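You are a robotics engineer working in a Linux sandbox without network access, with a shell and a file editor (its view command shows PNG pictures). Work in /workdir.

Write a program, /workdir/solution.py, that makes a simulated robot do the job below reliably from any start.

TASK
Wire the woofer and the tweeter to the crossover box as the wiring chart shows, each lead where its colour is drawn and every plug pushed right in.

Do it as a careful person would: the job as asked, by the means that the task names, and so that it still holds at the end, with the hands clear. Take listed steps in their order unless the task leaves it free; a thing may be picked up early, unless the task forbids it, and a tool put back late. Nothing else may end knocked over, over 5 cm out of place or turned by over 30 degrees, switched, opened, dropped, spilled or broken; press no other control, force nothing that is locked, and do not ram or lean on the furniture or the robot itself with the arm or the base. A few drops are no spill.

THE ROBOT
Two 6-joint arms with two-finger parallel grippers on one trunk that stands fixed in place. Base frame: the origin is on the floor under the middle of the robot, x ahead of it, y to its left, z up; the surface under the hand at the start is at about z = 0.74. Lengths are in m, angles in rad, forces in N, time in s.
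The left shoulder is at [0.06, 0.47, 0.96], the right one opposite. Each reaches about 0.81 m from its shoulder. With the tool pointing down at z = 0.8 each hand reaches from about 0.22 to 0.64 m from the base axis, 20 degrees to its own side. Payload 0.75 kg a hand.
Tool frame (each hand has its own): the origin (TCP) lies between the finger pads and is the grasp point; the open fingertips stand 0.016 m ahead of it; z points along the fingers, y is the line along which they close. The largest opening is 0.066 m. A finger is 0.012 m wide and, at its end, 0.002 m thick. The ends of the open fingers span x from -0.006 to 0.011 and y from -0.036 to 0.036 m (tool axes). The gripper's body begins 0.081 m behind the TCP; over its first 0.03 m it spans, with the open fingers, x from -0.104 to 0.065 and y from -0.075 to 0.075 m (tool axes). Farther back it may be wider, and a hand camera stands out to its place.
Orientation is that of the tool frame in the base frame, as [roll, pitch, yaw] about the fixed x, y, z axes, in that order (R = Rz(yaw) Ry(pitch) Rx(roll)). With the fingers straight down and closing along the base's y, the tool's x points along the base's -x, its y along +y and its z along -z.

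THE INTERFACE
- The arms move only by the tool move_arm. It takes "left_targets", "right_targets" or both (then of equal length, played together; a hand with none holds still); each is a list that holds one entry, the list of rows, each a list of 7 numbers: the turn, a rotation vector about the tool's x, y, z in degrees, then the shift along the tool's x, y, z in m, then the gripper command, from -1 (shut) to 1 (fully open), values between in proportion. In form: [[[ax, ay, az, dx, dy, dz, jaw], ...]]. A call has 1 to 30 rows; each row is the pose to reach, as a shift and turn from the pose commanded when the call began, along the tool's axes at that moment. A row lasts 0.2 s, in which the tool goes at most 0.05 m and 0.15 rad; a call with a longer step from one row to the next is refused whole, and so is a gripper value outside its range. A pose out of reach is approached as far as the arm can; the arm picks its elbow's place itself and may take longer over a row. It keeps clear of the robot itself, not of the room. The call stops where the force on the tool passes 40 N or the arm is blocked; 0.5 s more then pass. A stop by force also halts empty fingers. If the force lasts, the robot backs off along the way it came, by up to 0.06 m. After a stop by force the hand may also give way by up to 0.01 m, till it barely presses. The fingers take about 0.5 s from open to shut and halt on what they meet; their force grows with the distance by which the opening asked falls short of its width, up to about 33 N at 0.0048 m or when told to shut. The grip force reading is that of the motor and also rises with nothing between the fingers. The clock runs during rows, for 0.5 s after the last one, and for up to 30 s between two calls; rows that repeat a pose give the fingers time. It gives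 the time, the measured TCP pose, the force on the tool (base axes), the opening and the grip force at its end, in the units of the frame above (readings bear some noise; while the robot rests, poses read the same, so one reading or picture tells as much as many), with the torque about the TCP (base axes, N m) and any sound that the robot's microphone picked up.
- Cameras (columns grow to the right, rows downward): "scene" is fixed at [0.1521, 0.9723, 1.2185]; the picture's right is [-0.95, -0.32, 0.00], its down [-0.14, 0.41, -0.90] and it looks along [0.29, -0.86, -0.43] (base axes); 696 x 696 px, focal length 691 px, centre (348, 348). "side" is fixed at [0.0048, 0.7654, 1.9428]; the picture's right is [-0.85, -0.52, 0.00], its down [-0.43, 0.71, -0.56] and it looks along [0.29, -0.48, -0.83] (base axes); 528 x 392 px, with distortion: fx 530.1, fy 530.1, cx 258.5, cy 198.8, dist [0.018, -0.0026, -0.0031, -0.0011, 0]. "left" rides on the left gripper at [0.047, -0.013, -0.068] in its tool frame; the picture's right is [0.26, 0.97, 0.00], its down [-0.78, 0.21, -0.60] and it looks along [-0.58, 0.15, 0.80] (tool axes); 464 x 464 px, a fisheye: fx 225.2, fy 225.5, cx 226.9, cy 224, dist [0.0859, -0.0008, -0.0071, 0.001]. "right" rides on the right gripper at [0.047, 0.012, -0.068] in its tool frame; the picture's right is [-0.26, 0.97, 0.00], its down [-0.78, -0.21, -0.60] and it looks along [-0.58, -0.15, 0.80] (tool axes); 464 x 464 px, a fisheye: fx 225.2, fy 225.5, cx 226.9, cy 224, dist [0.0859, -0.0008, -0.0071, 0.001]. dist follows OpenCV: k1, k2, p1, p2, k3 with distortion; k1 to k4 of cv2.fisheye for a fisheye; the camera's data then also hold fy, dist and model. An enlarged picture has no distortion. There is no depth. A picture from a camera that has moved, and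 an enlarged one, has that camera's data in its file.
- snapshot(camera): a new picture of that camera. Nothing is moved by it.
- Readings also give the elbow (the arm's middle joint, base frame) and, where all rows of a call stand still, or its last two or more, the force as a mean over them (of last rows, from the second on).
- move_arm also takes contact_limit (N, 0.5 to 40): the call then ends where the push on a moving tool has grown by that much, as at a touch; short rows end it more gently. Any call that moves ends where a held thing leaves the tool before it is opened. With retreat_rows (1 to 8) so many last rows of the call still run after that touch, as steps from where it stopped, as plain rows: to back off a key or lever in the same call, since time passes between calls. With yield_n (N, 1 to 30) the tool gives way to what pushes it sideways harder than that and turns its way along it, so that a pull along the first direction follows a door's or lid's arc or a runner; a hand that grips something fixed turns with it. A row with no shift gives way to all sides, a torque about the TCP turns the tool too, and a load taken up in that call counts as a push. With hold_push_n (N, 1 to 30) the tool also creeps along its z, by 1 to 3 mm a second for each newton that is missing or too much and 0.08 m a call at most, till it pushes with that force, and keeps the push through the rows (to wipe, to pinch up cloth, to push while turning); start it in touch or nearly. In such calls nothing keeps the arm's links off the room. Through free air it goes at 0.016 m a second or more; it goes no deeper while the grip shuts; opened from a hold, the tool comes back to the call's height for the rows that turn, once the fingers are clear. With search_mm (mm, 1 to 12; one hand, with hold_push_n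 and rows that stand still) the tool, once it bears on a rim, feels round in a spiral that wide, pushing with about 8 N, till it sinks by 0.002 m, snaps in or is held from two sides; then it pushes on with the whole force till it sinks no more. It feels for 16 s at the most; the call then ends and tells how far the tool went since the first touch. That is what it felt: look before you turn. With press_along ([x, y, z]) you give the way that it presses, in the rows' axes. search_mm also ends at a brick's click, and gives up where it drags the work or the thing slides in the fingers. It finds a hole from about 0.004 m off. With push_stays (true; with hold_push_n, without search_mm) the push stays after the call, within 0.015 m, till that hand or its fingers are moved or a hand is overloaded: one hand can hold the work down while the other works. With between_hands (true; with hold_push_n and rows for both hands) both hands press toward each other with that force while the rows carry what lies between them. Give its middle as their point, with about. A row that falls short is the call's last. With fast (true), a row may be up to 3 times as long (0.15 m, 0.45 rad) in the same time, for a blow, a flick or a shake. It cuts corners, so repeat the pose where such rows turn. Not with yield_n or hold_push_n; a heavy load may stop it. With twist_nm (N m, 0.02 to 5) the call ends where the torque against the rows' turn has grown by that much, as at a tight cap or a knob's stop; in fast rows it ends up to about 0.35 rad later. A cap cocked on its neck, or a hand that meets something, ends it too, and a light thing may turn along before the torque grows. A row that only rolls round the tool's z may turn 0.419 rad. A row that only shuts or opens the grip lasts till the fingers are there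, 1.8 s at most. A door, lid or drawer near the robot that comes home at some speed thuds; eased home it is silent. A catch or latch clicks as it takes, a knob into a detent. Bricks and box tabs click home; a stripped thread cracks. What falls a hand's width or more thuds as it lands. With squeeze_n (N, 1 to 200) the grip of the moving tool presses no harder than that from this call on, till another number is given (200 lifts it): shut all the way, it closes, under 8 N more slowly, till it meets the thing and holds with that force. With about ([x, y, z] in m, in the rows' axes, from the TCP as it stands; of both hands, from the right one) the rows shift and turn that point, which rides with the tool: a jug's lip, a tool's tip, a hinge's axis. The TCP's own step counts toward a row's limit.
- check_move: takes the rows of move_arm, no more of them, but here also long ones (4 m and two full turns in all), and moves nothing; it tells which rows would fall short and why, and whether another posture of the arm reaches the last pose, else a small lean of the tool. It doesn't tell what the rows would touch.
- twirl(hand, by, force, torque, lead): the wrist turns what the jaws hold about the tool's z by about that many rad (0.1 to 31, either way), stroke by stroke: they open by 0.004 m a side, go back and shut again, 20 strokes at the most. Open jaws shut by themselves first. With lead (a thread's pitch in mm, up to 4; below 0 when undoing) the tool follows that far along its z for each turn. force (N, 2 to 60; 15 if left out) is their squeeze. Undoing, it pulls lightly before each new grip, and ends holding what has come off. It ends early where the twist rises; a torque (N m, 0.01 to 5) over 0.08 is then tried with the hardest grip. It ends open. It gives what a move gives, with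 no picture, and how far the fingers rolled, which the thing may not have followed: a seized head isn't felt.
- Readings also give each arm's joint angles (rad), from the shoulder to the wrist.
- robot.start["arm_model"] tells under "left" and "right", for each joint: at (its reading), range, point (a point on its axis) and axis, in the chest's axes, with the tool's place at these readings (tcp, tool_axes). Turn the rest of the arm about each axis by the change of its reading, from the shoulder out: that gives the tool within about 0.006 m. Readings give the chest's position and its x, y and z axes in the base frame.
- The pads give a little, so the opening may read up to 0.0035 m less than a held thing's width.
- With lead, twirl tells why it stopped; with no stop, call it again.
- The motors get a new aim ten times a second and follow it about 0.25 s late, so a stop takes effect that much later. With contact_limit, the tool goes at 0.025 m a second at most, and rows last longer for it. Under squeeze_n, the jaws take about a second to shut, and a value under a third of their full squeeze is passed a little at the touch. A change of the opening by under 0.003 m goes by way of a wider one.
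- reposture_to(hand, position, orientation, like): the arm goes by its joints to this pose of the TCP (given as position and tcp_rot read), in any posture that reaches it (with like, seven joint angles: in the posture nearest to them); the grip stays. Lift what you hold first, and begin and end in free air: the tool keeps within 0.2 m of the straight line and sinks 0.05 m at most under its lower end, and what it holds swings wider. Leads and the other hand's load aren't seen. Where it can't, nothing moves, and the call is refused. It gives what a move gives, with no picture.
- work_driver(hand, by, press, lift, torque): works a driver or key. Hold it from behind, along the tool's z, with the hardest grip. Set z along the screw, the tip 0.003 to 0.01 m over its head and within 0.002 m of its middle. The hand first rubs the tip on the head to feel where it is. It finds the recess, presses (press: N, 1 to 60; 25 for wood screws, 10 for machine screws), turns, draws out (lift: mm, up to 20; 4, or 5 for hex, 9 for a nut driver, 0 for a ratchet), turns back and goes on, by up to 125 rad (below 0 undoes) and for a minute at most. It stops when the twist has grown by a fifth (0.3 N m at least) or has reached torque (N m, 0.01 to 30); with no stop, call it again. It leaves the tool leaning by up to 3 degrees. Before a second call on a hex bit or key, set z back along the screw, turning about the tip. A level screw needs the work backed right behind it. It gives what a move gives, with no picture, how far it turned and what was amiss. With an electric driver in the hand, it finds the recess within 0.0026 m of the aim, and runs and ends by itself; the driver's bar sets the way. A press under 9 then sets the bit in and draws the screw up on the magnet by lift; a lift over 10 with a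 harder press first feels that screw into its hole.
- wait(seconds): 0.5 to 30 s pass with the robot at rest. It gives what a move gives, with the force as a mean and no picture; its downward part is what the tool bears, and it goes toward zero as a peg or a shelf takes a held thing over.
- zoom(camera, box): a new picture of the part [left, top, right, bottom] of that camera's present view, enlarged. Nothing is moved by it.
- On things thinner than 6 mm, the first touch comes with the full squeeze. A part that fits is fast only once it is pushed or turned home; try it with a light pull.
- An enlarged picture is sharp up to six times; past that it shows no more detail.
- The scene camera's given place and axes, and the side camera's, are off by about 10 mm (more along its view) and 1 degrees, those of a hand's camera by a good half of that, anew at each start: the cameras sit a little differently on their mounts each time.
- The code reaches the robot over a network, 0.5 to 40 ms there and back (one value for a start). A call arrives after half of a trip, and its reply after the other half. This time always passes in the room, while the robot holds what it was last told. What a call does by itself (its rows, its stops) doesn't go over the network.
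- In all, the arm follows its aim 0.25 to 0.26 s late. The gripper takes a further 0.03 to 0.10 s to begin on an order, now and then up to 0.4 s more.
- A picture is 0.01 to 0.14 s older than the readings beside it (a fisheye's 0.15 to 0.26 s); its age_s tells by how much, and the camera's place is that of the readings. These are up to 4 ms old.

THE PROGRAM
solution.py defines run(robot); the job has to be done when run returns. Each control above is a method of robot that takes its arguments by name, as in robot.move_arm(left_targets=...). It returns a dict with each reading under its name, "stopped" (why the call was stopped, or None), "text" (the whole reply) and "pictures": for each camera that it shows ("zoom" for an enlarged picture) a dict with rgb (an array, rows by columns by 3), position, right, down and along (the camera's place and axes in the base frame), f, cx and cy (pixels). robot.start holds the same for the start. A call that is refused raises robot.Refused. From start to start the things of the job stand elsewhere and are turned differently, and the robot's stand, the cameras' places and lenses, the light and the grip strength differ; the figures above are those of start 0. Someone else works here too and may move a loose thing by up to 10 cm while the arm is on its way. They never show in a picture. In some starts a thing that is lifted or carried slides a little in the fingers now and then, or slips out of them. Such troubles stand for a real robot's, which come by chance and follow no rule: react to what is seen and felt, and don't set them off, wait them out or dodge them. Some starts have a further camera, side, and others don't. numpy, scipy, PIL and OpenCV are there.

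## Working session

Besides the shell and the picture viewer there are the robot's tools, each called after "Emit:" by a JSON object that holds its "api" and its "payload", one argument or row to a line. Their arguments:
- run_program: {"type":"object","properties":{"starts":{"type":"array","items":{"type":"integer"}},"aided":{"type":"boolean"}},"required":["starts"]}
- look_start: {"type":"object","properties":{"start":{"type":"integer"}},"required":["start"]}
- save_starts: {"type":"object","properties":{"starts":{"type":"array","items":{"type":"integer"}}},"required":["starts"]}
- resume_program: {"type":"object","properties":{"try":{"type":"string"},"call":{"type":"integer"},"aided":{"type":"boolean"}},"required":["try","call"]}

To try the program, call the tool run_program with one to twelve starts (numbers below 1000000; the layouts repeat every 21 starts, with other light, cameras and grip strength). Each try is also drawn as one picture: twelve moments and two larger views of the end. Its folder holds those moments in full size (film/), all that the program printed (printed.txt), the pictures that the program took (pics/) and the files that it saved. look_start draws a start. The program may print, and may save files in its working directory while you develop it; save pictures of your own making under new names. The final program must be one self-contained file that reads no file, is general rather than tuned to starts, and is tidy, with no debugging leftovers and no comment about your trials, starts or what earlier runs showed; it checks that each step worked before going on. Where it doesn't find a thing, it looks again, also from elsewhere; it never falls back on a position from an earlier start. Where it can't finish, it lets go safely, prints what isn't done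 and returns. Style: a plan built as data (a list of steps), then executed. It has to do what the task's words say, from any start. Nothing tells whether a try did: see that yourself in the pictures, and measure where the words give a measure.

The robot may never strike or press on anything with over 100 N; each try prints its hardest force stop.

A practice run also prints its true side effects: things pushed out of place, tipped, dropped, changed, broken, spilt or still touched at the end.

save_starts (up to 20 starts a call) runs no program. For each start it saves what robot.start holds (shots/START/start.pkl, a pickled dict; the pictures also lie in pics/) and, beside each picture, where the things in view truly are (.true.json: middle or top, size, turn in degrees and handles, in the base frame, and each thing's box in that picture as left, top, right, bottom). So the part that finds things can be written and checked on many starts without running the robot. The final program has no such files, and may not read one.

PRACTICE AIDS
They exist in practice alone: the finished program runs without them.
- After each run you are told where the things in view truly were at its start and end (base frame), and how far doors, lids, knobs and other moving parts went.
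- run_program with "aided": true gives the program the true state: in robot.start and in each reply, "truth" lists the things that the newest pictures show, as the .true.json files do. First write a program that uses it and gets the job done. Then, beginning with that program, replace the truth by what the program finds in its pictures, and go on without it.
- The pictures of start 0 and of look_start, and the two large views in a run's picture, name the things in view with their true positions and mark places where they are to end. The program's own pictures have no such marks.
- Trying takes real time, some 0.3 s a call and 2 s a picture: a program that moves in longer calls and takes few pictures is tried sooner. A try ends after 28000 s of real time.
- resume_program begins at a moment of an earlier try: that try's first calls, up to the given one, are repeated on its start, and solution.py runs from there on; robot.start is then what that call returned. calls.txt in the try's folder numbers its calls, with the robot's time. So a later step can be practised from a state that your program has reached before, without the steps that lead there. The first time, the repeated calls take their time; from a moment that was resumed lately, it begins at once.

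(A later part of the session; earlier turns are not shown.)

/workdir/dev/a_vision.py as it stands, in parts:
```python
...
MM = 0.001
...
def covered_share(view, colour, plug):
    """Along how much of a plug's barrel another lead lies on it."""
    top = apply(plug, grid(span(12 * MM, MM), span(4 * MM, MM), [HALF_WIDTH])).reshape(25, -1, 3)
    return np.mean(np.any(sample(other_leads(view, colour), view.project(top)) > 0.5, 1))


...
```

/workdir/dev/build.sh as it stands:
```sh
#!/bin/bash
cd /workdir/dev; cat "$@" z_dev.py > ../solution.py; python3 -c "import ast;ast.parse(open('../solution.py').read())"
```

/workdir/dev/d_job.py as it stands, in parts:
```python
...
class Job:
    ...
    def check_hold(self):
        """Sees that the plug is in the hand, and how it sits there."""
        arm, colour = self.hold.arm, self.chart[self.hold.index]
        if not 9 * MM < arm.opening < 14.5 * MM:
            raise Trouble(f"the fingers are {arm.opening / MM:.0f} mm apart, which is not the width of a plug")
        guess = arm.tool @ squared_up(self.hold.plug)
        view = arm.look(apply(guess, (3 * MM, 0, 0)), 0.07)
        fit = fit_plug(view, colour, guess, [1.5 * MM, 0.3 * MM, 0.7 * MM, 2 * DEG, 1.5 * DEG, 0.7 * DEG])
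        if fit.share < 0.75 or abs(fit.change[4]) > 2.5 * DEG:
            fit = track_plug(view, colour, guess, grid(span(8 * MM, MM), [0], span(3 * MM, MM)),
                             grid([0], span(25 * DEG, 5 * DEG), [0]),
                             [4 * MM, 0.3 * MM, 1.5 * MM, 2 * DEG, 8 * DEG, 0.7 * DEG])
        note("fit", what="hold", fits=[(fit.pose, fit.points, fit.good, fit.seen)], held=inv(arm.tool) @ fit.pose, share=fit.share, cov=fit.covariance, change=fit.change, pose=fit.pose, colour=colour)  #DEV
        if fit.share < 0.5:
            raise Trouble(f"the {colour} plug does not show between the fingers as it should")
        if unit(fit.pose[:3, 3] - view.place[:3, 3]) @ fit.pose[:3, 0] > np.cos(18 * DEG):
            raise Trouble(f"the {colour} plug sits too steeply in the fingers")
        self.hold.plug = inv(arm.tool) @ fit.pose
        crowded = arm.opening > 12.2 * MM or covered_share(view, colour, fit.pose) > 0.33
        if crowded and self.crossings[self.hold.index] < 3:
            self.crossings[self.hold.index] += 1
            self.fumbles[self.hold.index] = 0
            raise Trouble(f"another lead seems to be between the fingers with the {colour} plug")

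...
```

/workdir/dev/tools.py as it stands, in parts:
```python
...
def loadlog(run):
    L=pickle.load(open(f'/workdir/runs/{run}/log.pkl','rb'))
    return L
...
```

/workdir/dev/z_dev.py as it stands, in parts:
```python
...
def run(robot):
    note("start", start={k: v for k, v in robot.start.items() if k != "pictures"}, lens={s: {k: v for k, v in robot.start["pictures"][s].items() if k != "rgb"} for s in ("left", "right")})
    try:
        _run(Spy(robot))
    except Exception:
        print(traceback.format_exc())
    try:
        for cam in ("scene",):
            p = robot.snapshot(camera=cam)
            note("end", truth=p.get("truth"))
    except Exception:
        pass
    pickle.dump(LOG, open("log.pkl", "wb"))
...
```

```bash
cd /workdir/dev; sed -n 276,486p d_job.py
```

```text
        for x, pitch, places in SWEEPS:
            for y in sorted(set(places) | set(np.negative(places)), key=lambda y: abs(y - near)):
                arm = self.use(self.arms[int(y < 0)])
                arm.travel(hand_pose((x, y, 0.92), pitch=pitch * DEG), CLEAR, FULL_OPENING)
                self.note_plugs(arm.look(), lacking(0.8))
                if not lacking(0.65):
                    break
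            note("loose", loose=self.loose)  #DEV
            if not lacking(LIKELY):
                return
        if lacking(0):
            self.missed.clear()
            raise Trouble(f"not all {' and '.join(lacking(0))} plugs are in sight")

    def plug_for(self, index):
        """Where the plug for a socket lies: of a lead's two, the left one goes to the left socket."""
        colour = self.chart[index]
        if len(self.loose[colour]) < len(self.open_sockets(colour)):
            self.find_leads([colour], self.socket(index)[1, 3])
        plugs = sorted((plug for _, plug in self.loose[colour]), key=lambda T: -T[1, 3])
        return plugs[self.open_sockets(colour).index(index)]

    def seek_pair(self, view, own, reach):
        """The pose in a view of the pair with this number, within reach of where it was; None if it does not show."""
        pair, near, far, view = self.pairs[own], reach < 0.01, reach > 0.1, copy(view)
        plugs = self.plugged_solids()
        if self.hold:
            in_hand = [apply(self.hold.arm.tool @ self.hold.plug, solid) for solid in PLUG_SOLIDS]
            view.hidden = view.hidden + hull_mask(view, in_hand, 2)
        if near:
            view.hidden = view.hidden + hull_mask(view, plugs, 2)
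        steps = span(reach, 1.5 * MM if near else 2.5 * MM)
        moves = grid(steps, steps, span(2 * MM * near, 2 * MM), span(0 if near else min(8 * reach, 0.4), 5 * DEG))
        poses = np.array([pair @ level(move[:3], move[3]) for move in moves])
        scores = pair_scores(view, poses)
        if far and own in CROSSOVER:
            scores += 0.5 * pair_scores(view, poses @ inv(pair) @ self.pairs[3 - own])
        guess = poses[np.argmax(scores)]
        if not near:
            view.hidden = view.hidden + hull_mask(view, [apply(guess @ inv(pair), solid) for solid in plugs])
        fit = fit_pair(view, guess, [5 * MM, 5 * MM, 2 * MM, 0.5 * DEG, 0.5 * DEG, 2 * DEG])
        note("fit", what="pair", fits=[(fit.pose, fit.points, fit.good, fit.seen)], change=np.r_[(inv(pair) @ fit.pose)[:3, 3], turn_of(inv(pair) @ fit.pose)], share=fit.share, cov=fit.covariance, score=scores.max(), pose=fit.pose, index=own)  #DEV
        plain = fit.share > 0.6 and fit.good.sum() >= (22 if fit.share >= (0.7 if far else 0.85) else 45)
        as_known = fit.share > 0.4 and fit.good.sum() >= 22 and scores.max() > 0.35 and apart(pair, fit.pose) < 2 * MM
        within = np.abs(apply(inv(pair), fit.pose[:3, 3])).max() < reach + 4 * MM
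        return fit.pose if (plain and within) or as_known else None

    def sight_pair(self, arm, index):
        """Finds the pair with this socket again, from farther off if need be, and goes with it if it has moved."""
        own, known = index // 2, list(self.pairs)
        stand = inv(upright(self.pairs[own])) @ arm.tool
        for back, reach, size in ((0, 8 * MM, 0.125), (0.015, 20 * MM, 0.18), (0.1, 0.11, 0.36), (0.01, 8 * MM, 0.14)):
            pair = self.pairs[own]
            if back:
                arm.travel(shifted(upright(pair) @ stand, (-back, 0, min(back, 0.04))), CLEAR)
            view = arm.look(apply(pair, (-0.008, 0, -0.008)), size)
            found = self.seek_pair(view, own, reach)
            if found is not None:
                if own in CROSSOVER:
                    self.pairs[3 - own] = upright(found) @ inv(upright(pair)) @ self.pairs[3 - own]
                self.pairs[own] = found
                if reach < 0.1:
                    return view
        self.pairs = known
        raise Trouble(f"the socket {NAMES[index]} is not in sight")

    def measure_gap(self, view, index):
        """Notes how much of the pin still shows at a socket, or that no plug is in it. Its lead may pull it askew."""
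        view.hidden += hull_mask(view, [apply(self.socket(index), ring(0, 12.5))])
        track = partial(track_plug, view, self.chart[index], self.socket(index) @ SEATED, pin=False)
        depths, spread = np.arange(-14, 2) * MM, [10 * MM, 0.4 * MM, 0.4 * MM, 10 * DEG, 1.5 * DEG, 1.5 * DEG]
        fit = best_fit(track(grid(firsts, [0], [0]), [(0, 0, 0)], spread) for firsts in ([0], depths))
        if fit.share < 0.85:
            askew = track(grid(depths, span(3 * MM, MM), [0]), grid([0], [0], span(8 * DEG, 4 * DEG)),
                          [10 * MM, 2 * MM, 0.4 * MM, 10 * DEG, 1.5 * DEG, 5 * DEG])
            fit = askew if askew.share > fit.share + 0.08 else fit
        note("fit", what="gap", fits=[(fit.pose, fit.points, fit.good, fit.seen)], change=fit.change, share=fit.share, index=index)  #DEV
        if fit.share > 0.55:
            self.gaps[index] = max(0, -fit.change[0])
        elif fit.share < 0.3 or self.sticks_out(index):
            self.gaps.pop(index, None)

    def inspect(self, *indices):
        """Looks at sockets of one pair from above."""
        hold = easiest(self.socket_holds(indices[0]))
        spot = self.socket(indices[0]) @ pose(turn=(hold.lean, 0, 0)) @ SEATED @ inv(hold.plug)
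        aside = np.mean([self.socket(index)[:3, 3] for index in indices], 0) - self.socket(indices[0])[:3, 3]
        self.use(hold.arm).travel(shifted(spot, aside + (-0.006, 0, 0.07)), CLEAR, FULL_OPENING)
        view = self.sight_pair(hold.arm, indices[0])
        for index in indices:
            self.measure_gap(view, index)

    # ------------------------------------------------------------ taking a plug

    def look_down(self, taker, plug, aside):
        """Looks down at a plug from so far to its side, if possible with the hand that is to take it."""
        facing = level(plug[:3, 3], np.clip(yaw_of(plug), -0.7, 0.7))
        spots = [(arm, facing @ hand_pose((-0.08 * pitch, aside, 0.115), pitch=pitch), pitch)
                 for arm in self.arms for pitch in np.array([16, 26, 37]) * DEG]
        arm, spot, _ = min(spots, key=lambda s: s[0].strain(s[1]) + 0.7 * (s[0] is not taker) + s[2] ** 2)
        note("down", strain=arm.strain(spot), aside=aside, plug=plug)  #DEV
        if arm.strain(spot) < 4:
            self.use(arm).travel(spot, CLEAR, FULL_OPENING)
            self.note_plugs(arm.look(plug[:3, 3], 0.26), [colour for colour in COLOURS if self.open_sockets(colour)])

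    def come_over(self, index):
        """Brings a hand over the plug for a socket, and gives the plug's pose as seen from there."""
        colour, holds = self.chart[index], self.socket_holds(index)
        for _ in range(4):
            plug = self.plug_for(index)
            taker = self.best_hold(plug, holds).arm
            self.loose = {c: [(min(score, LIKELY), T) for score, T in found if apart(T, plug) > 0.05]
                          for c, found in self.loose.items()}
            for aside in (0, 0.07, -0.07):
                self.look_down(taker, plug, aside)
                if len(self.ends(colour)) == 2:
                    break
            if all(apart(T, plug) > 0.03 for _, T in self.loose[colour]):
                self.missed.append(plug)
            elif len(self.loose[colour]) == len(self.open_sockets(colour)) and apart(self.plug_for(index), plug) < 0.03:
                return self.plug_for(index)
        raise Trouble(f"the {colour} plug could not be made out")

    def follow_plug(self, arm, colour, plug, reach):
        """The pose of a plug on the table, and its close view. It may lie tilted, turned or under another lead."""
        view = arm.look(plug[:3, 3], 0.075 + 2 * reach)
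        near = (grid(span(reach, MM), span(reach, MM), [0]), grid([0], [0], span(9 * DEG, 3 * DEG)),
                [reach, reach, 1.2 * MM, 3 * DEG, 1.5 * DEG, 6 * DEG])
        fit = track_plug(view, colour, plug, *near)
        if fit.share < 0.75:
            wide = track_plug(view, colour, lying(plug),
                              grid(span(12 * MM, 1.5 * MM), span(12 * MM, 1.5 * MM), [0, 4 * MM]),
                              grid([0], span(14 * DEG, 7 * DEG), span(30 * DEG, 5 * DEG)),
                              [12 * MM, 12 * MM, 3 * MM, 3 * DEG, 10 * DEG, 20 * DEG])
            fit = wide if wide.share > fit.share + 0.08 else fit
        if fit.share < 0.62:
            between_leads = copy(view)
            between_leads.hidden = view.hidden + cv2.dilate(other_leads(view, colour), np.ones((7, 7), np.uint8))
            covered = track_plug(between_leads, colour, plug, *near)
            fit = covered if covered.share > 0.65 and covered.good.sum() >= 9 else fit
        note("fit", what="follow", fits=[(fit.pose, fit.points, fit.good, fit.seen)], share=fit.share, change=fit.change, pose=fit.pose, colour=colour)  #DEV
        if fit.share < 0.5:
            raise Trouble(f"the {colour} plug is not where it lay")
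        return fit.pose, view

    def way_back(self, view, plug, index):
        """The shift that gets a plug out from under other leads, short of drawing a plugged one taut."""
        length = np.clip(plug[0, 3] - self.socket(index)[0, 3] + 0.21, 0, 0.048)
        points = MM * np.r_[grid(span(36, 1), [0], [4]), grid(np.arange(-10, 0), span(10, 2), [4])]
        pixels, ahead = view.project(apply(plug, points)), points[:, 0] > 8 * MM
        for colour in {self.chart[other] for other in self.gaps} - {self.chart[index]}:
            slack = CABLE_LENGTH - sum(apart(plug, end @ pose((-TAIL, 0, 0))) for end in self.ends(colour))
            shows = np.nan_to_num(sample(view.tint(colour) * (view.hidden < 0.5), pixels))
            if slack > 0 and shows[~ahead].max() >= max(0.5, shows[ahead].max()):
                length = min(length, max(0, slack - 0.03) / 1.6)
        return -length * (plug[:3, 0] if plug[0, 0] > 0.5 else np.eye(3)[0])

    def grasp(self, plug, hold):
        """Takes a plug off the table. The fingers come down shut, so that no other lead gets between them."""
        arm, colour = self.use(hold.arm), self.chart[hold.index]
        note("hold", index=hold.index, cost=hold.cost, side=hold.arm.side, plug=hold.plug, lean=hold.lean, skew=hold.skew, opening=hold.opening, at=plug)  #DEV
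        if hold.cost > 4:
            raise Trouble(f"no hand can take the {colour} plug as it lies")
        arm.travel(drawn_up(hold.tool_at(plug), 0.07), CLEAR, 2 * MM)
        arm.go(drawn_up(hold.tool_at(plug), 0.019), pace=0.015, rest=1)
        arm.grip(hold.opening)
        seen, view = self.follow_plug(arm, colour, plug, 8 * MM)
        arm.go(drawn_up(hold.tool_at(lying(seen)), 0.014), rest=2 * (hold.opening < AJAR))
        for _ in range(4):
            tool, sag = hold.tool_at(lying(seen)), arm.sag
            if abs(yaw_of(inv(plug) @ seen)) > 12 * DEG and self.room(hand_points(tool, hold.opening)) < 0:
                raise Trouble(f"the {colour} plug has been turned")
            arm.go(tool, pace=0.007, free=False)
            landed = arm.force[2] > 6
            if landed:
                arm.relax(sag)
            seen, view = self.follow_plug(arm, colour, seen, 4 * MM)
            miss = (inv(lying(seen)) @ arm.tool @ hold.taken)[:3, 3]
            if np.all(np.abs(miss) < MM * np.array([2.5, 2.5, 3.5 if landed else 1.8])):
                break
        if np.abs(miss).max() > 5 * MM:
            raise Trouble(f"the fingers do not get round the {colour} plug")
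        self.hold, hold.plug = hold, squared_up(inv(arm.tool) @ seen)
        arm.grip(0)
        if arm.opening < 2 * MM:
            raise Trouble(f"the fingers have missed the {colour} plug")
        self.loose[colour] = [entry for entry in self.loose[colour] if entry[1] is not plug]
        back = self.way_back(view, lying(seen), hold.index)
        note("back", back=back)  #DEV
        corners = [shifted(arm.tool, share * back + (0, 0, up))
                   for share, up in ((0.12, 0.004), (0.85, 0.008), (1, 0.045))]
        arm.go(corners[0], pace=0.012, rest=0, gain=0, free=False)
        self.carry(corners[1:], pace=0.012)

    def put_down(self, spot):
        arm, colour = self.hold.arm, self.chart[self.hold.index]
        tool = spot @ inv(self.hold.taken)
        arm.go(shifted(tool, (0, 0, np.clip(arm.tool[2, 3] - tool[2, 3], 0.005, 0.03))), rest=1)
        arm.go(shifted(tool, (0, 0, 2 * MM)), pace=0.008, rest=0)
        self.hold = None
        self.loose[colour] = (self.loose[colour] + [(LIKELY, spot)])[:len(self.open_sockets(colour))]
        arm.grip(AJAR)
        arm.go(drawn_up(arm.tool, 0.05), pace=0.015, rest=0)

    def carry(self, corners, pace=0.03, limit=4.0):
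        """Carries the plug in the hand a little at a time. If a lead pulls at it, goes back and puts it down."""
        hold, arm, path = self.hold, self.hold.arm, [self.hold.arm.tool]
        for corner in corners:
            if not np.allclose(corner, path[-1]):
                path += between(path[-1], corner, 0.025, 0.4)
        for count, tool in enumerate(path[1:]):
```

```bash
cd /workdir/dev; python3 - <<'E'
s=open('z_dev.py').read()
s=s.replace('for s in ("left", "right")})','for s in ("left", "right") if s in robot.start.get("pictures", {})})')
open('z_dev.py','w').write(s)
E
python3 t97.py && ./build.sh a_vision.py b_arm.py c_bench.py d_job.py x_resume.py; tail -20 ../solution.py
```

```text
        return call


_run = run


def run(robot):
    note("start", start={k: v for k, v in robot.start.items() if k != "pictures"}, lens={s: {k: v for k, v in robot.start["pictures"][s].items() if k != "rgb"} for s in ("left", "right") if s in robot.start.get("pictures", {})})
    try:
        _run(Spy(robot))
    except Exception:
        print(traceback.format_exc())
    try:
        for cam in ("scene",):
            p = robot.snapshot(camera=cam)
            note("end", truth=p.get("truth"))
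    except Exception:
        pass
    pickle.dump(LOG, open("log.pkl", "wb"))
#DEV-END
```

Emit:
{"api": "resume_program", "payload": {
  "try": "042_start480",
  "call": 499,
  "aided": true
}}

```text
start 480: the program ran to its end; ended at 992 s after 353 calls; force stops 0; side effects: none; picture: runs/046_start480/film.png
truly, at the start (base frame, m): red test lead middle [0.272, 0.303, 0.743]; red plug middle [0.352, 0.385, 0.746], turned -65.0 degrees; red plug middle [0.386, 0.313, 0.746], turned -65.0 degrees; black test lead middle [0.314, 0.108, 0.744]; black plug middle [0.403, 0.182, 0.746], turned -70.0 degrees; black plug middle [0.427, 0.104, 0.746], turned -71.0 degrees; yellow test lead middle [0.361, 0.042, 0.743]; yellow plug middle [0.474, 0.02, 0.746], turned -121.0 degrees; yellow plug middle [0.432, -0.048, 0.746], turned -121.0 degrees; blue test lead middle [0.35, -0.216, 0.743]; blue plug middle [0.463, -0.197, 0.746], turned -101.0 degrees; blue plug middle [0.448, -0.275, 0.746], turned -101.0 degrees; tweeter test box middle [0.593, -0.159, 0.784], turned -89.0 degrees; crossover box middle [0.6, 0.085, 0.782], turned -90.0 degrees; woofer test box middle [0.581, 0.32, 0.784], turned -85.0 degrees
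truly, at the end (base frame, m): red test lead middle [0.425, 0.25, 0.777]; red plug middle [0.493, 0.338, 0.78], turned -85.0 degrees; red plug middle [0.515, 0.175, 0.78], turned -90.0 degrees; black test lead middle [0.416, 0.205, 0.759]; black plug middle [0.497, 0.286, 0.78], turned 94.0 degrees; black plug middle [0.515, 0.123, 0.78], turned -90.0 degrees; yellow test lead middle [0.42, -0.068, 0.763]; yellow plug middle [0.514, 0.047, 0.78], turned -90.0 degrees; yellow plug middle [0.508, -0.186, 0.78], turned -89.0 degrees; blue test lead middle [0.442, -0.031, 0.773]; blue plug middle [0.514, -0.005, 0.78], turned -90.0 degrees; blue plug middle [0.507, -0.134, 0.78], turned -89.0 degrees; thumb nut middle [0.36, -0.485, 0.747], turned -90.0 degrees; grey coil middle [0.44, -0.475, 0.749], turned -65.0 degrees; thumb nut middle [0.39, -0.56, 0.747], turned -90.0 degrees; thumb nut middle [0.46, -0.56, 0.747], turned -90.0 degrees
the black plug in woofer -: no hand can take the black plug as it lies
the black plug in woofer -: another lead seems to be between the fingers with the black plug
the black plug in woofer -: another lead seems to be between the fingers with the black plug
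the black plug in woofer -: another lead seems to be between the fingers with the black plug
the black plug in LOW -: another lead seems to be between the fingers with the black plug
[True, True, np.True_, np.True_, True, np.True_, True, True]
```

View /workdir/runs/046_start480/film.png

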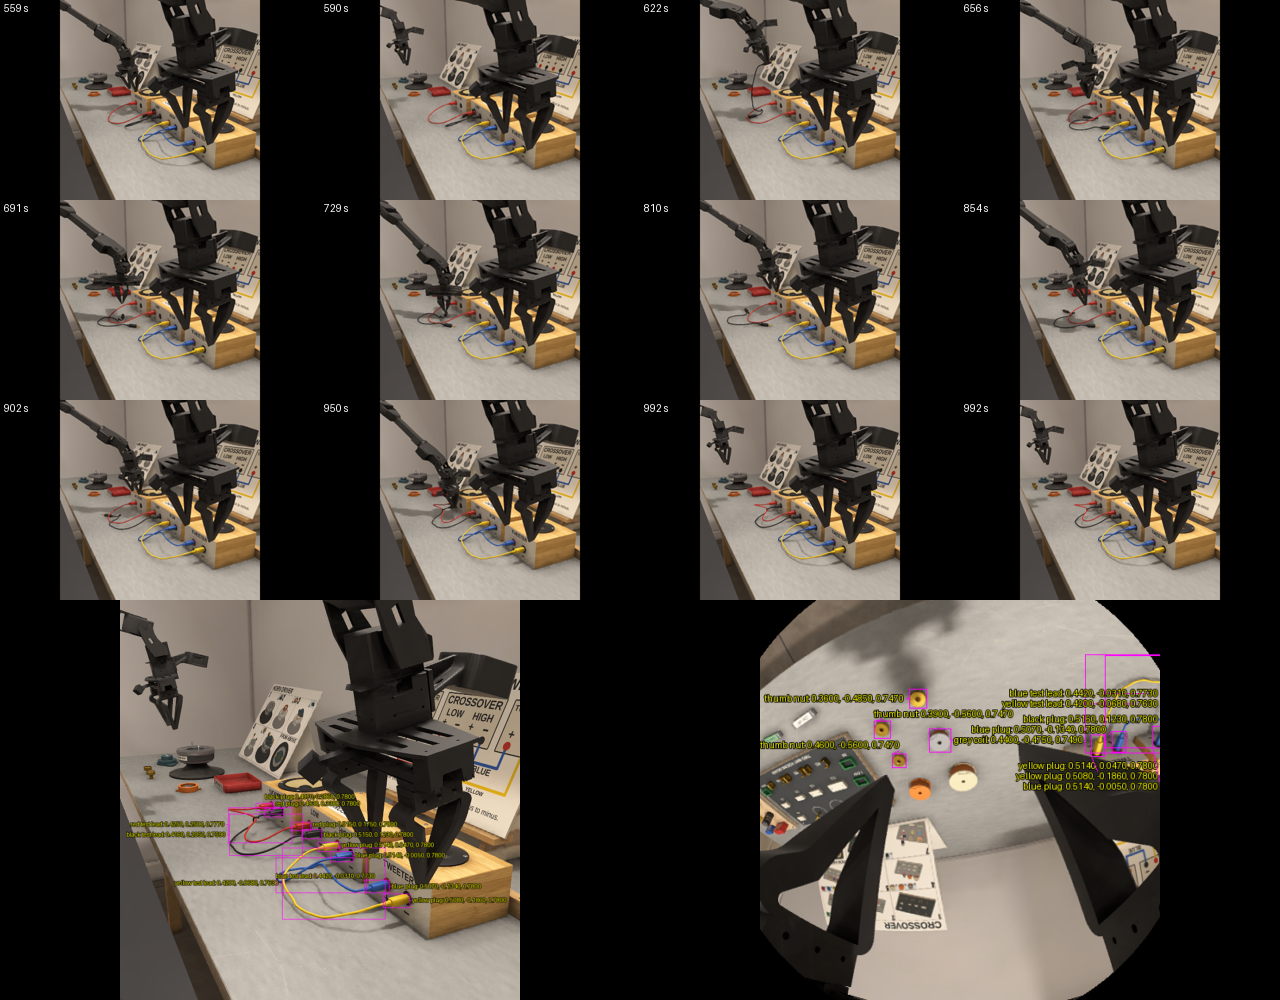

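```bash
cd /workdir/dev; cat tl.py; cat pics.py | head -40; cat show.py | head -40; python3 tl.py 046_start480 | head -150
```

```text
"""tl.py RUN [first last]: a timeline of a run"""
from tools import *
run=sys.argv[1]
if not os.path.exists('/workdir/runs/'+run): run=os.path.basename(sorted(glob.glob('/workdir/runs/'+run+'*'))[-1])
L=loadlog(run)
a=int(sys.argv[2]) if len(sys.argv)>2 else 0; b=int(sys.argv[3]) if len(sys.argv)>3 else 10**6
full=len(sys.argv)>4
t=0; steps=[]
K=np.r_[[1000]*3,[57.3]*3]
def flush():
    global steps
    if steps:
        r=[e for e in steps if e['what']=='run']; p=[e for e in steps if e['what']=='push']
        if full:
            for e in steps: print('     ',e['call'],e['what'],(e['tip']*1000).round(1),e['force'].round(1),round(e.get('owed',0)*1000,1))
        elif p: print(f"    {steps[0]['call']}-{steps[-1]['call']} run->{(r[-1]['tip']*1000).round(1) if r else ''} push n={len(p)} end {(p[-1]['tip']*1000).round(1)} F {p[-1]['force'].round(0)} minFx {min(e['force'][0] for e in p):.0f} owed {p[-1]['owed']*1000:.1f}")
    steps=[]
for e in L:
    if e['kind']=='send': t=e['reply']['t']
    if not a<=e['call']<=b: continue
    k=e['kind']
    if k=='step' and e['what'] in('run','push'): steps.append(e); continue
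    if k in('send','go','look'):
        if k=='send' and e['reply']['stopped']: flush(); print('   ',e['call'],'STOP',e['reply']['stopped'][:100])
        continue
    flush()
    if k=='step': print(e['call'],f't={t:.0f}',e['name'])
    elif k=='trouble': print('   ',e['call'],'TROUBLE',e['text'][:150])
    elif k=='hold': print('   ',e['call'],'hold',e['side'],f"cost {e['cost']:.2f} lean {e['lean']*57.3:.0f} pitch {np.arctan2(e['plug'][2,0],-e['plug'][0,0])*57.3:.0f}",*([f"skew {e['skew']*57.3:.0f} op {e['opening']*1000:.0f} at",(e['at'][:2,3]*1000).round(),round(np.arctan2(e['at'][1,0],e['at'][0,0])*57.3)] if 'skew' in e else []))
    elif k=='fit' and (full or e['what'] in('gap',) or e['share']<0.7): print('   ',e['call'],e['what'],e.get('index',''),e.get('colour',''),f"{e['share']:.2f}",(e['change']*K).round(1))
    elif k=='tug' and (full or e['tug']>3): print('   ',e['call'],'tug',round(e['tug'],1),e['force'].round(1))
    elif k=='lay': print('   ',e['call'],'lay',(e['at'][:3,3]*1000).round(),'->',(e['spot'][:2,3]*1000).round())
    elif k=='plugs' and full: print('   ',e['call'],'plugs',[(c,round(s,2),(T[:2,3]*1000).round(),round(np.arctan2(T[1,0],T[0,0])*57.3)) for c,s,T,_ in e['found']])
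flush(); print('t',t)
"""pics.py RUN a b [cols size]: the saved pictures of a run"""
import sys,glob,os,cv2,numpy as np
run=sorted(glob.glob('/workdir/runs/'+sys.argv[1]+'*'))[-1]; a,b=int(sys.argv[2]),int(sys.argv[3])
cols=int(sys.argv[4]) if len(sys.argv)>4 else 4; size=int(sys.argv[5]) if len(sys.argv)>5 else 400
fs=[f for f in sorted(glob.glob(run+'/pics/*.png')) if a<=int(os.path.basename(f).split('_')[0])<=b]
ims=[]
for f in fs:
    im=cv2.resize(cv2.imread(f),(size,size)); im=(255*(im/255.)**0.7).astype(np.uint8)
    cv2.putText(im,os.path.basename(f),(5,18),0,0.6,(0,255,0),2); ims.append(im)
while len(ims)%cols: ims.append(np.zeros_like(ims[0]))
cv2.imwrite('/workdir/tmp/m.jpg',np.vstack([np.hstack(ims[i:i+cols]) for i in range(0,len(ims),cols)]))
print(len(fs))
"""show.py RUN first last [cols size]: the looks of a run with the fits made on them"""
from tools import *
from types import SimpleNamespace as S
g=ns('a_vision.py')
run=sys.argv[1]
if not os.path.exists('/workdir/runs/'+run): run=os.path.basename(sorted(glob.glob('/workdir/runs/'+run+'*'))[-1])
L=loadlog(run)
sel=sys.argv[2]
cols=int(sys.argv[3]) if len(sys.argv)>3 else 4; size=int(sys.argv[4]) if len(sys.argv)>4 else 400
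looks=[i for i,e in enumerate(L) if e['kind']=='look']
if ':' in sel:
    a,b=sel.split(':'); a=int(a or 0); b=int(b or 10**6)
    pick=looks[a:] if a<0 else [i for i in looks if a<=L[i]['call']<=b]
else: pick=[i for i in looks if str(L[i]['call']) in sel.split(',')]
ims=[]
for i in pick:
    e=L[i]; v=g['View'](pic_of(e),e['tool']@e['mount'])
    v.hidden+=g['hull_mask'](v,g['finger_solids'](e['tool'],e['opening']),1)
    fits=[];txt=f"{e['call']} {e['side']} op{e['opening']*1000:.1f}"
    for f in L[i+1:]:
        if f['kind']=='look': break
        if 'fits' in f:
            fits+=[S(pose=a,points=b,good=c,seen=d) for a,b,c,d in f['fits']]
            if f['kind']=='fit': txt+=f"\n{f['what']} {f['share']:.2f} "+(np.array2string(f['change']*np.r_[[1000]*3,[57.3]*3],precision=1) if 'change' in f else '')
            else: txt+='\n'+' '.join(f"{c} {s:.2f}/{sh:.2f}" for c,s,_,sh in f['found'])
    ims.append(draw(v,fits,hidden=v.hidden,text=txt,gamma=0.7,k=size/464))
montage(ims,min(cols,len(ims)),size)
print(len(ims),'pictures')
1 t=0 the black plug in LOW -
1 t=0 the yellow plug in HIGH +
1 t=0 the red plug in woofer +
1 t=0 the black plug in woofer -
    3 gap 1  0.05 [-13.2  -0.1  -0.    1.4   0.   -0.5]
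    19 hold left cost 33.24 lean 0 pitch 3 skew -24 op 25 at [509. 206.] 148
    19 TROUBLE the black plug in woofer -: no hand can take the black plug as it lies
21 t=597 the black plug in woofer -
    23 gap 1  0.05 [-11.6   0.1  -0.    2.6  -0.   -0.3]
    25 gap 3  0.85 [0.2 0.1 0.  0.5 0.1 0.5]
    66 lay [452. 124. 854.] -> [463. 104.]
    74 hold left cost 0.30 lean 0 pitch 3 skew 0 op 25 at [435. 250.] 137
    88 lay [389. 253. 789.] -> [426. 253.]
    103 hold left cost 0.09 lean -0 pitch 16 skew 0 op 25 at [423. 266.] 71
    117 TROUBLE the black plug in woofer -: another lead seems to be between the fingers with the black plug
    118 lay [376. 267. 792.] -> [448. 287.]
129 t=718 the black plug in woofer -
    131 gap 1  0.11 [-14.9   0.2  -0.    2.1  -0.   -0.2]
    133 hold left cost 0.09 lean -0 pitch 16 skew 0 op 25 at [445. 289.] 64
    147 TROUBLE the black plug in woofer -: another lead seems to be between the fingers with the black plug
    148 lay [397. 289. 792.] -> [426. 369.]
159 t=754 the black plug in woofer -
    161 gap 1  0.04 [ 0.  -0.2 -0.  -2.4  0.  -0.1]
    163 hold left cost 0.09 lean -0 pitch 16 skew 0 op 25 at [413. 374.] 97
    177 TROUBLE the black plug in woofer -: another lead seems to be between the fingers with the black plug
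    178 lay [365. 375. 793.] -> [382. 375.]
189 t=790 the red plug in LOW +
189 t=790 the blue plug in tweeter +
189 t=790 the blue plug in HIGH -
189 t=790 the yellow plug in tweeter -
189 t=790 a look at tweeter
    192 gap 6  1.00 [ 0.   0.2  0.  -3.7  0.2 -0.3]
    192 gap 7  0.98 [ 0.1  0.1 -0.   1.5 -0.1 -0.4]
192 t=796 a look at HIGH
    195 gap 4  0.94 [  0.1  -0.1   0.  -13.3   0.    0.4]
    195 gap 5  0.92 [ 0.  -0.   0.1 22.1  0.2 -0.1]
195 t=805 a look at LOW
    197 gap 2  0.96 [-0.   0.2  0.1 -2.9  0.1  0. ]
    197 gap 3  0.03 [-0.  -0.   0.  -1.3  0.   0. ]
197 t=808 a look at woofer
    199 gap 0  0.96 [ 0.2  0.  -0.  -3.  -0.1  0.1]
    199 gap 1  0.04 [-0.  -0.   0.  -0.1  0.   0.1]
199 t=810 the black plug in LOW -
    201 gap 3  0.04 [ 0.1 -0.  -0.   0.5 -0.   0.1]
    207 hold left cost 0.10 lean -0 pitch 16 skew 0 op 25 at [400. 173.] -44
    220 TROUBLE the black plug in LOW -: another lead seems to be between the fingers with the black plug
    221 lay [385. 186. 792.] -> [419. 146.]
231 t=850 the black plug in LOW -
    233 gap 3  0.05 [ 0.1 -0.  -0.   0.7 -0.   0.1]
    235 hold left cost 0.09 lean -0 pitch 16 skew 0 op 25 at [417. 149.] -26
    261-275 run->[-1.5 -0.4  0.4] push n=11 end [18.  -0.9 -0.1] F [-15.   3.   3.] minFx -15 owed 8.0
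    280 gap 3  0.86 [-0.2  0.2  0.1 -7.2 -0.1  0.6]
280 t=899 the yellow plug in HIGH +
280 t=899 the red plug in woofer +
280 t=899 the black plug in woofer -
    282 gap 1  0.08 [-13.5  -0.1  -0.    1.5   0.    0. ]
    286 hold left cost 0.17 lean -0 pitch 16 skew -12 op 25 at [370. 307.] 133
    321-336 run->[-2.6  1.1  0.4] push n=12 end [18.3 -0.5 -0.3] F [-17.   2.   4.] minFx -17 owed 9.1
    341 gap 1  0.92 [ 0.1 -0.   0.1 10.7 -0.1 -0.1]
341 t=968 the red plug in LOW +
341 t=968 the blue plug in tweeter +
341 t=968 the blue plug in HIGH -
341 t=968 the yellow plug in tweeter -
341 t=968 a look at tweeter
    344 gap 6  1.00 [ 0.   0.2  0.1 -3.6  0.1 -0.3]
    344 gap 7  0.92 [ 0.3  0.   0.   1.5  0.  -0.4]
344 t=975 a look at HIGH
    347 gap 4  0.98 [  0.1  -0.1   0.1 -13.4   0.1   0.4]
    347 gap 5  0.98 [-0.  -0.   0.1 21.5  0.2 -0.2]
347 t=984 a look at LOW
    349 gap 2  0.99 [-0.   0.1  0.  -2.1 -0.   0.2]
    349 gap 3  0.84 [-0.  -0.1  0.  11.2 -0.2 -0.5]
349 t=986 a look at woofer
    351 gap 0  0.96 [ 0.2  0.1  0.  -3.5 -0.1 -0.1]
    351 gap 1  0.85 [ 0.1  0.1  0.1 13.   0.2 -0.1]
t 992.5
```

```bash
cd /workdir/dev; python3 - <<'E'
from tools import *
L=loadlog('046_start480')
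for i,e in enumerate(L):
    if e['kind']=='fit' and e['what']=='hold':
        l=[x for x in L[:i] if x['kind']=='look'][-1]
        print(e['call'],round(l['opening']*1000,2),round(e['share'],2))
E
python3 show.py 046_start480 117,147,177,220,248,249,250,260,299,300,301,320 4 400
```

```text
33 11.4 0.93
117 12.4 0.91
147 12.4 0.93
177 12.6 0.99
220 11.2 0.77
249 11.4 0.96
260 11.4 0.99
305 12.3 0.85
320 12.3 0.97
8 pictures
```

View /workdir/tmp/m.jpg

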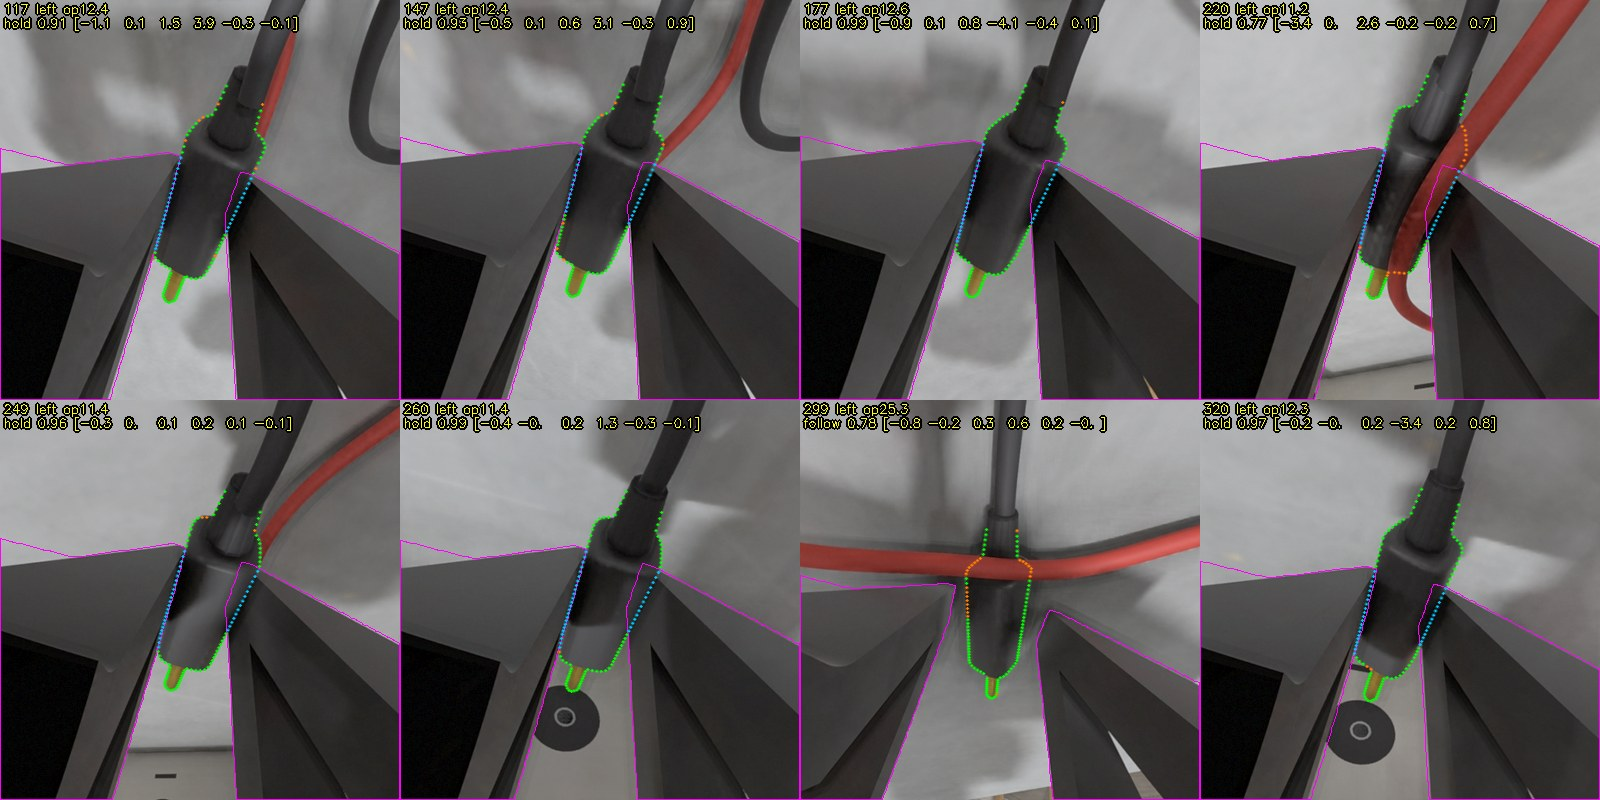

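```bash
cd /workdir/dev; python3 - <<'E'
from tools import *
from collections import Counter
C=Counter(); rows=[]
for r in sorted(glob.glob('/workdir/runs/0[2-4]*/log.pkl')):
    run=os.path.basename(os.path.dirname(r))
    if int(run[:3])<26: continue
    try: L=loadlog(run)
    except Exception as ex: continue
    last=None
    for i,e in enumerate(L):
        if e['kind']=='look': last=e
        if e['kind']=='fit' and e['what']=='hold':
            o=round(last['opening']*1000,1); C[o]+=1
            if o>12.1: rows.append((run,e['call'],e['colour'],o,round(e['share'],2)))
print(sorted(C.items()))
for r in rows: print(r)
E
```

```text
[(10.8, 21), (10.9, 95), (11.0, 185), (11.1, 319), (11.2, 398), (11.3, 384), (11.4, 288), (11.5, 180), (11.6, 82), (11.7, 31), (11.8, 15), (11.9, 3), (12.0, 1), (12.3, 4), (12.4, 2), (12.5, 2), (12.6, 3), (12.7, 3), (12.8, 1), (12.9, 4), (13.0, 1), (13.1, 1), (14.0, 1), (14.2, 1), (14.4, 2)]
('027_start127', 246, 'black', 12.6, np.float64(0.97))
('027_start127', 256, 'black', 12.6, np.float64(1.0))
('030_start217', 413, 'blue', 12.7, np.float64(0.89))
('030_start217', 421, 'blue', 12.7, np.float64(0.93))
('030_start223', 150, 'black', 14.2, np.float64(0.55))
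('030_start223', 157, 'black', 14.0, np.float64(0.58))
('030_start223', 181, 'black', 14.4, np.float64(0.54))
('030_start223', 189, 'black', 14.4, np.float64(0.49))
('030_start238', 325, 'yellow', 12.3, np.float64(0.99))
('030_start238', 333, 'yellow', 12.3, np.float64(0.94))
('030_start238', 425, 'blue', 13.1, np.float64(0.97))
('030_start238', 435, 'blue', 12.8, np.float64(0.99))
('031_start301', 377, 'blue', 12.5, np.float64(0.96))
('031_start301', 387, 'blue', 12.5, np.float64(0.94))
('033_start421', 237, 'black', 13.0, np.float64(0.81))
('033_start421', 248, 'black', 12.9, np.float64(0.92))
('042_start480', 284, 'red', 12.9, np.float64(0.76))
('043_start483', 736, 'yellow', 12.9, np.float64(0.93))
('043_start483', 770, 'yellow', 12.9, np.float64(0.97))
('043_start487', 1490, 'blue', 12.7, np.float64(1.0))
('046_start480', 117, 'black', 12.4, np.float64(0.91))
('046_start480', 147, 'black', 12.4, np.float64(0.93))
('046_start480', 177, 'black', 12.6, np.float64(0.99))
('046_start480', 305, 'black', 12.3, np.float64(0.85))
('046_start480', 320, 'black', 12.3, np.float64(0.97))
```

```bash
cd /workdir/dev; python3 show.py 033_start421 237,248 2 400; cp ../tmp/m.jpg ../tmp/m1.jpg; python3 show.py 042_start480 284,284 2 400; cp ../tmp/m.jpg ../tmp/m2.jpg; python3 show.py 030_start223 150,181 2 400; cp ../tmp/m.jpg ../tmp/m3.jpg; python3 show.py 030_start217 413,421 2 400; python3 - <<'E'
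import cv2,numpy as np
ims=[cv2.imread(f'/workdir/tmp/{n}.jpg') for n in('m1','m2','m3','m')]
ims=[np.pad(i,((0,0),(0,800-i.shape[1]),(0,0))) for i in ims]
cv2.imwrite('/workdir/tmp/m.jpg',np.vstack([np.hstack(ims[:2]),np.hstack(ims[2:])]))
E
grep -n "def covered_share" -A14 c_bench.py a_vision.py; grep -n "def other_leads" -A14 c_bench.py a_vision.py
```

```text
2 pictures
1 pictures
2 pictures
2 pictures
a_vision.py:438:def covered_share(view, colour, plug):
a_vision.py-439-    """Along how much of a plug's barrel another lead lies on it."""
a_vision.py-440-    top = apply(plug, grid(span(12 * MM, MM), span(4 * MM, MM), [HALF_WIDTH])).reshape(25, -1, 3)
a_vision.py-441-    return np.mean(np.any(sample(other_leads(view, colour), view.project(top)) > 0.5, 1))
a_vision.py-442-
a_vision.py-443-
a_vision.py-444-def best_plug_pose(view, colour, poses, shifts):
a_vision.py-445-    """The score, up to about 1, and the pose at which a plug's outline best parts its colour from the rest."""
a_vision.py-446-    scale = view.focal[0] / np.linalg.norm(poses[0][:3, 3] - view.place[:3, 3])
a_vision.py-447-    body, gold = view.tint(colour), view.tint("yellow")
a_vision.py-448-    outline, best = plug_outline(view, colour), (-1, None)
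a_vision.py-449-    fan = np.c_[grid(np.arange(0, 12, 3), span(6, 1.5)), np.zeros(36)].reshape(4, 9, 3) * MM
a_vision.py-450-    for T in poses:
a_vision.py-451-        score = 0
a_vision.py-452-        for (points, normals, _), image, gap in zip(outline(T), (body, body, gold), (2.0, 1.8, 1.5)):
a_vision.py:431:def other_leads(view, colour):
a_vision.py-432-    """The pixels of a close view that show a lead of another colour, or a shadow as dark as the black one."""
a_vision.py-433-    leads = np.any([view.tint(other) > (1.8 if other == "black" else 0.7) for other in COLOURS if other != colour], 0)
a_vision.py-434-    thick = cv2.getStructuringElement(cv2.MORPH_ELLIPSE, (13, 13))
a_vision.py-435-    return cv2.morphologyEx((leads & (view.hidden < 0.5)).astype(np.float32), cv2.MORPH_OPEN, thick)
a_vision.py-436-
a_vision.py-437-
a_vision.py-438-def covered_share(view, colour, plug):
a_vision.py-439-    """Along how much of a plug's barrel another lead lies on it."""
a_vision.py-440-    top = apply(plug, grid(span(12 * MM, MM), span(4 * MM, MM), [HALF_WIDTH])).reshape(25, -1, 3)
a_vision.py-441-    return np.mean(np.any(sample(other_leads(view, colour), view.project(top)) > 0.5, 1))
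a_vision.py-442-
a_vision.py-443-
a_vision.py-444-def best_plug_pose(view, colour, poses, shifts):
a_vision.py-445-    """The score, up to about 1, and the pose at which a plug's outline best parts its colour from the rest."""
```

View /workdir/tmp/m.jpg

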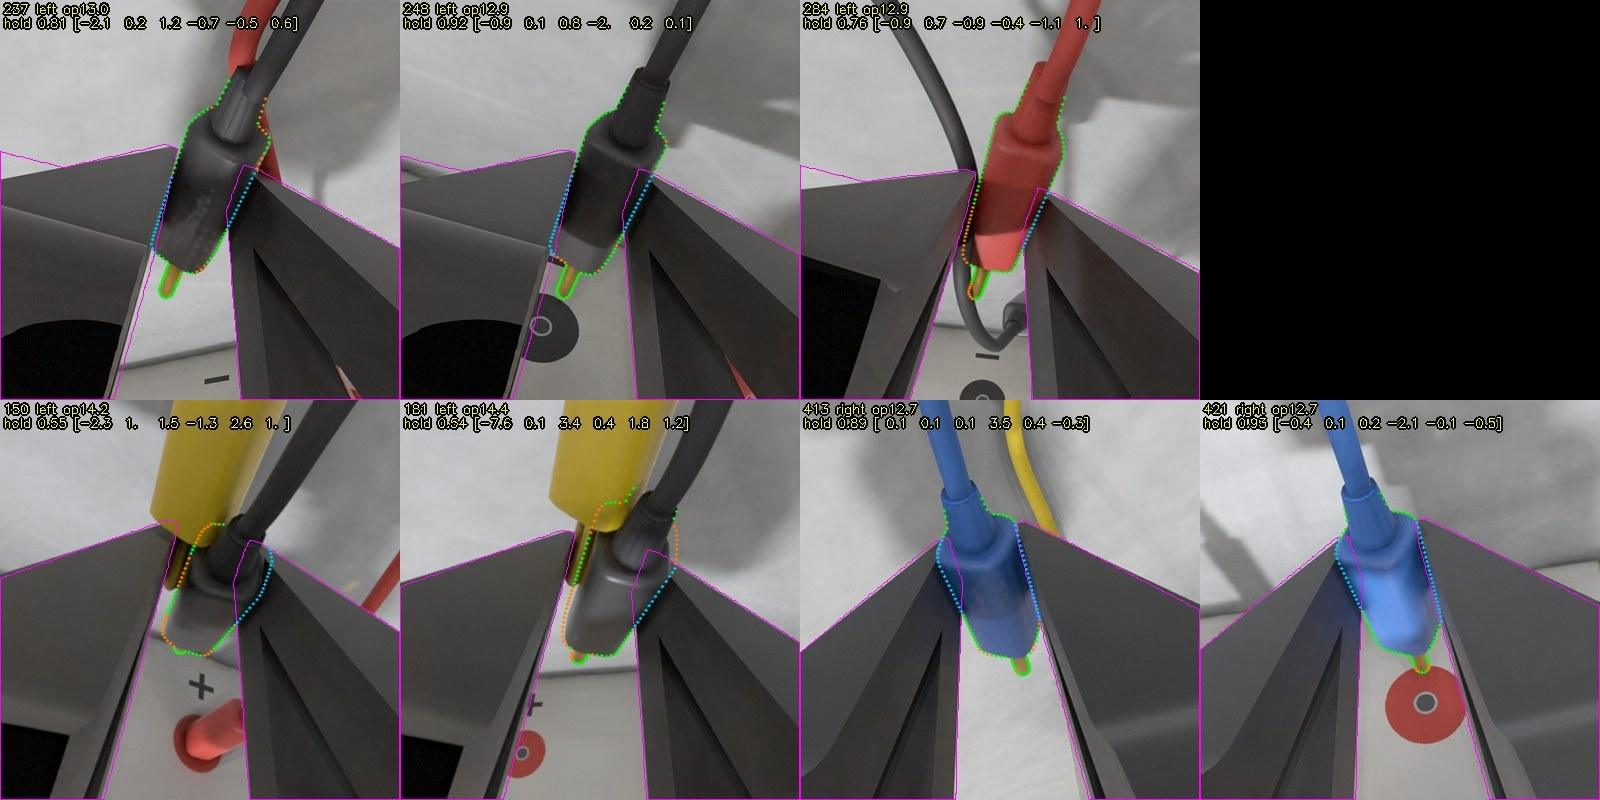

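```bash
cd /workdir/dev; python3 - <<'E'
s=open('d_job.py').read()
old="        crowded = arm.opening > 12.2 * MM or covered_share(view, colour, fit.pose) > 0.33\n"
new="        crowded = (arm.opening > 12.2 * MM and fit.share < 0.88) or covered_share(view, colour, fit.pose) > 0.33\n"
assert old in s
open('d_job.py','w').write(s.replace(old,new))
E
cat x_haul.py; cat t95.py; ./build.sh a_vision.py b_arm.py c_bench.py d_job.py x_haul.py
```

```text
_connect = Job.connect
def connect(self, index):
    colour = self.chart[index]
    done = self.__dict__.setdefault("hauled", set())
    second = any(self.chart[e] == colour for e in self.gaps)
    if index not in self.gaps and colour not in done and second == (colour != "red"):
        done.add(colour); self.takes[index] = 4
    return _connect(self, index)
Job.connect = connect
"""hauls: the highest the hand got with the plug, tug there, and the next look"""
from tools import *
globals().update(ns('a_vision.py'))
ims=[]
for run in sys.argv[1:]:
    L=loadlog(run); last=None; seq=[]; name=''; box=None
    for i,e in enumerate(L):
        if e['kind']=='go': last=e
        if e['kind']=='step' and e['what']=='begin': name=e['name']
        if e['kind']=='tug': seq.append((e['call'],last['tool'][2,3]-.74,e['tug']))
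        if e['kind']=='look':
            for t in e['truth'] or []:
                if t['name']=='crossover box':
                    c=np.array(t['centre'])
                    if box is not None and np.linalg.norm(c-box)>.004: print('   crossover moved',e['call'],name,(c-box)*1000)
                    box=c
            if seq and max(s[1] for s in seq)>0.17:
                top=max(seq,key=lambda s:s[1]); hard=max(seq,key=lambda s:s[2])
                print(run,name,seq[0][0],f'top {top[1]:.2f} tug {hard[2]:.1f} at {hard[1]:.2f}')
                ims.append(draw(View(pic_of(e),np.eye(4)),text=f"{run[-3:]} {e['call']} {name[4:]}",gamma=.7,k=.5))
            seq=[]
montage(ims,6,232)
```

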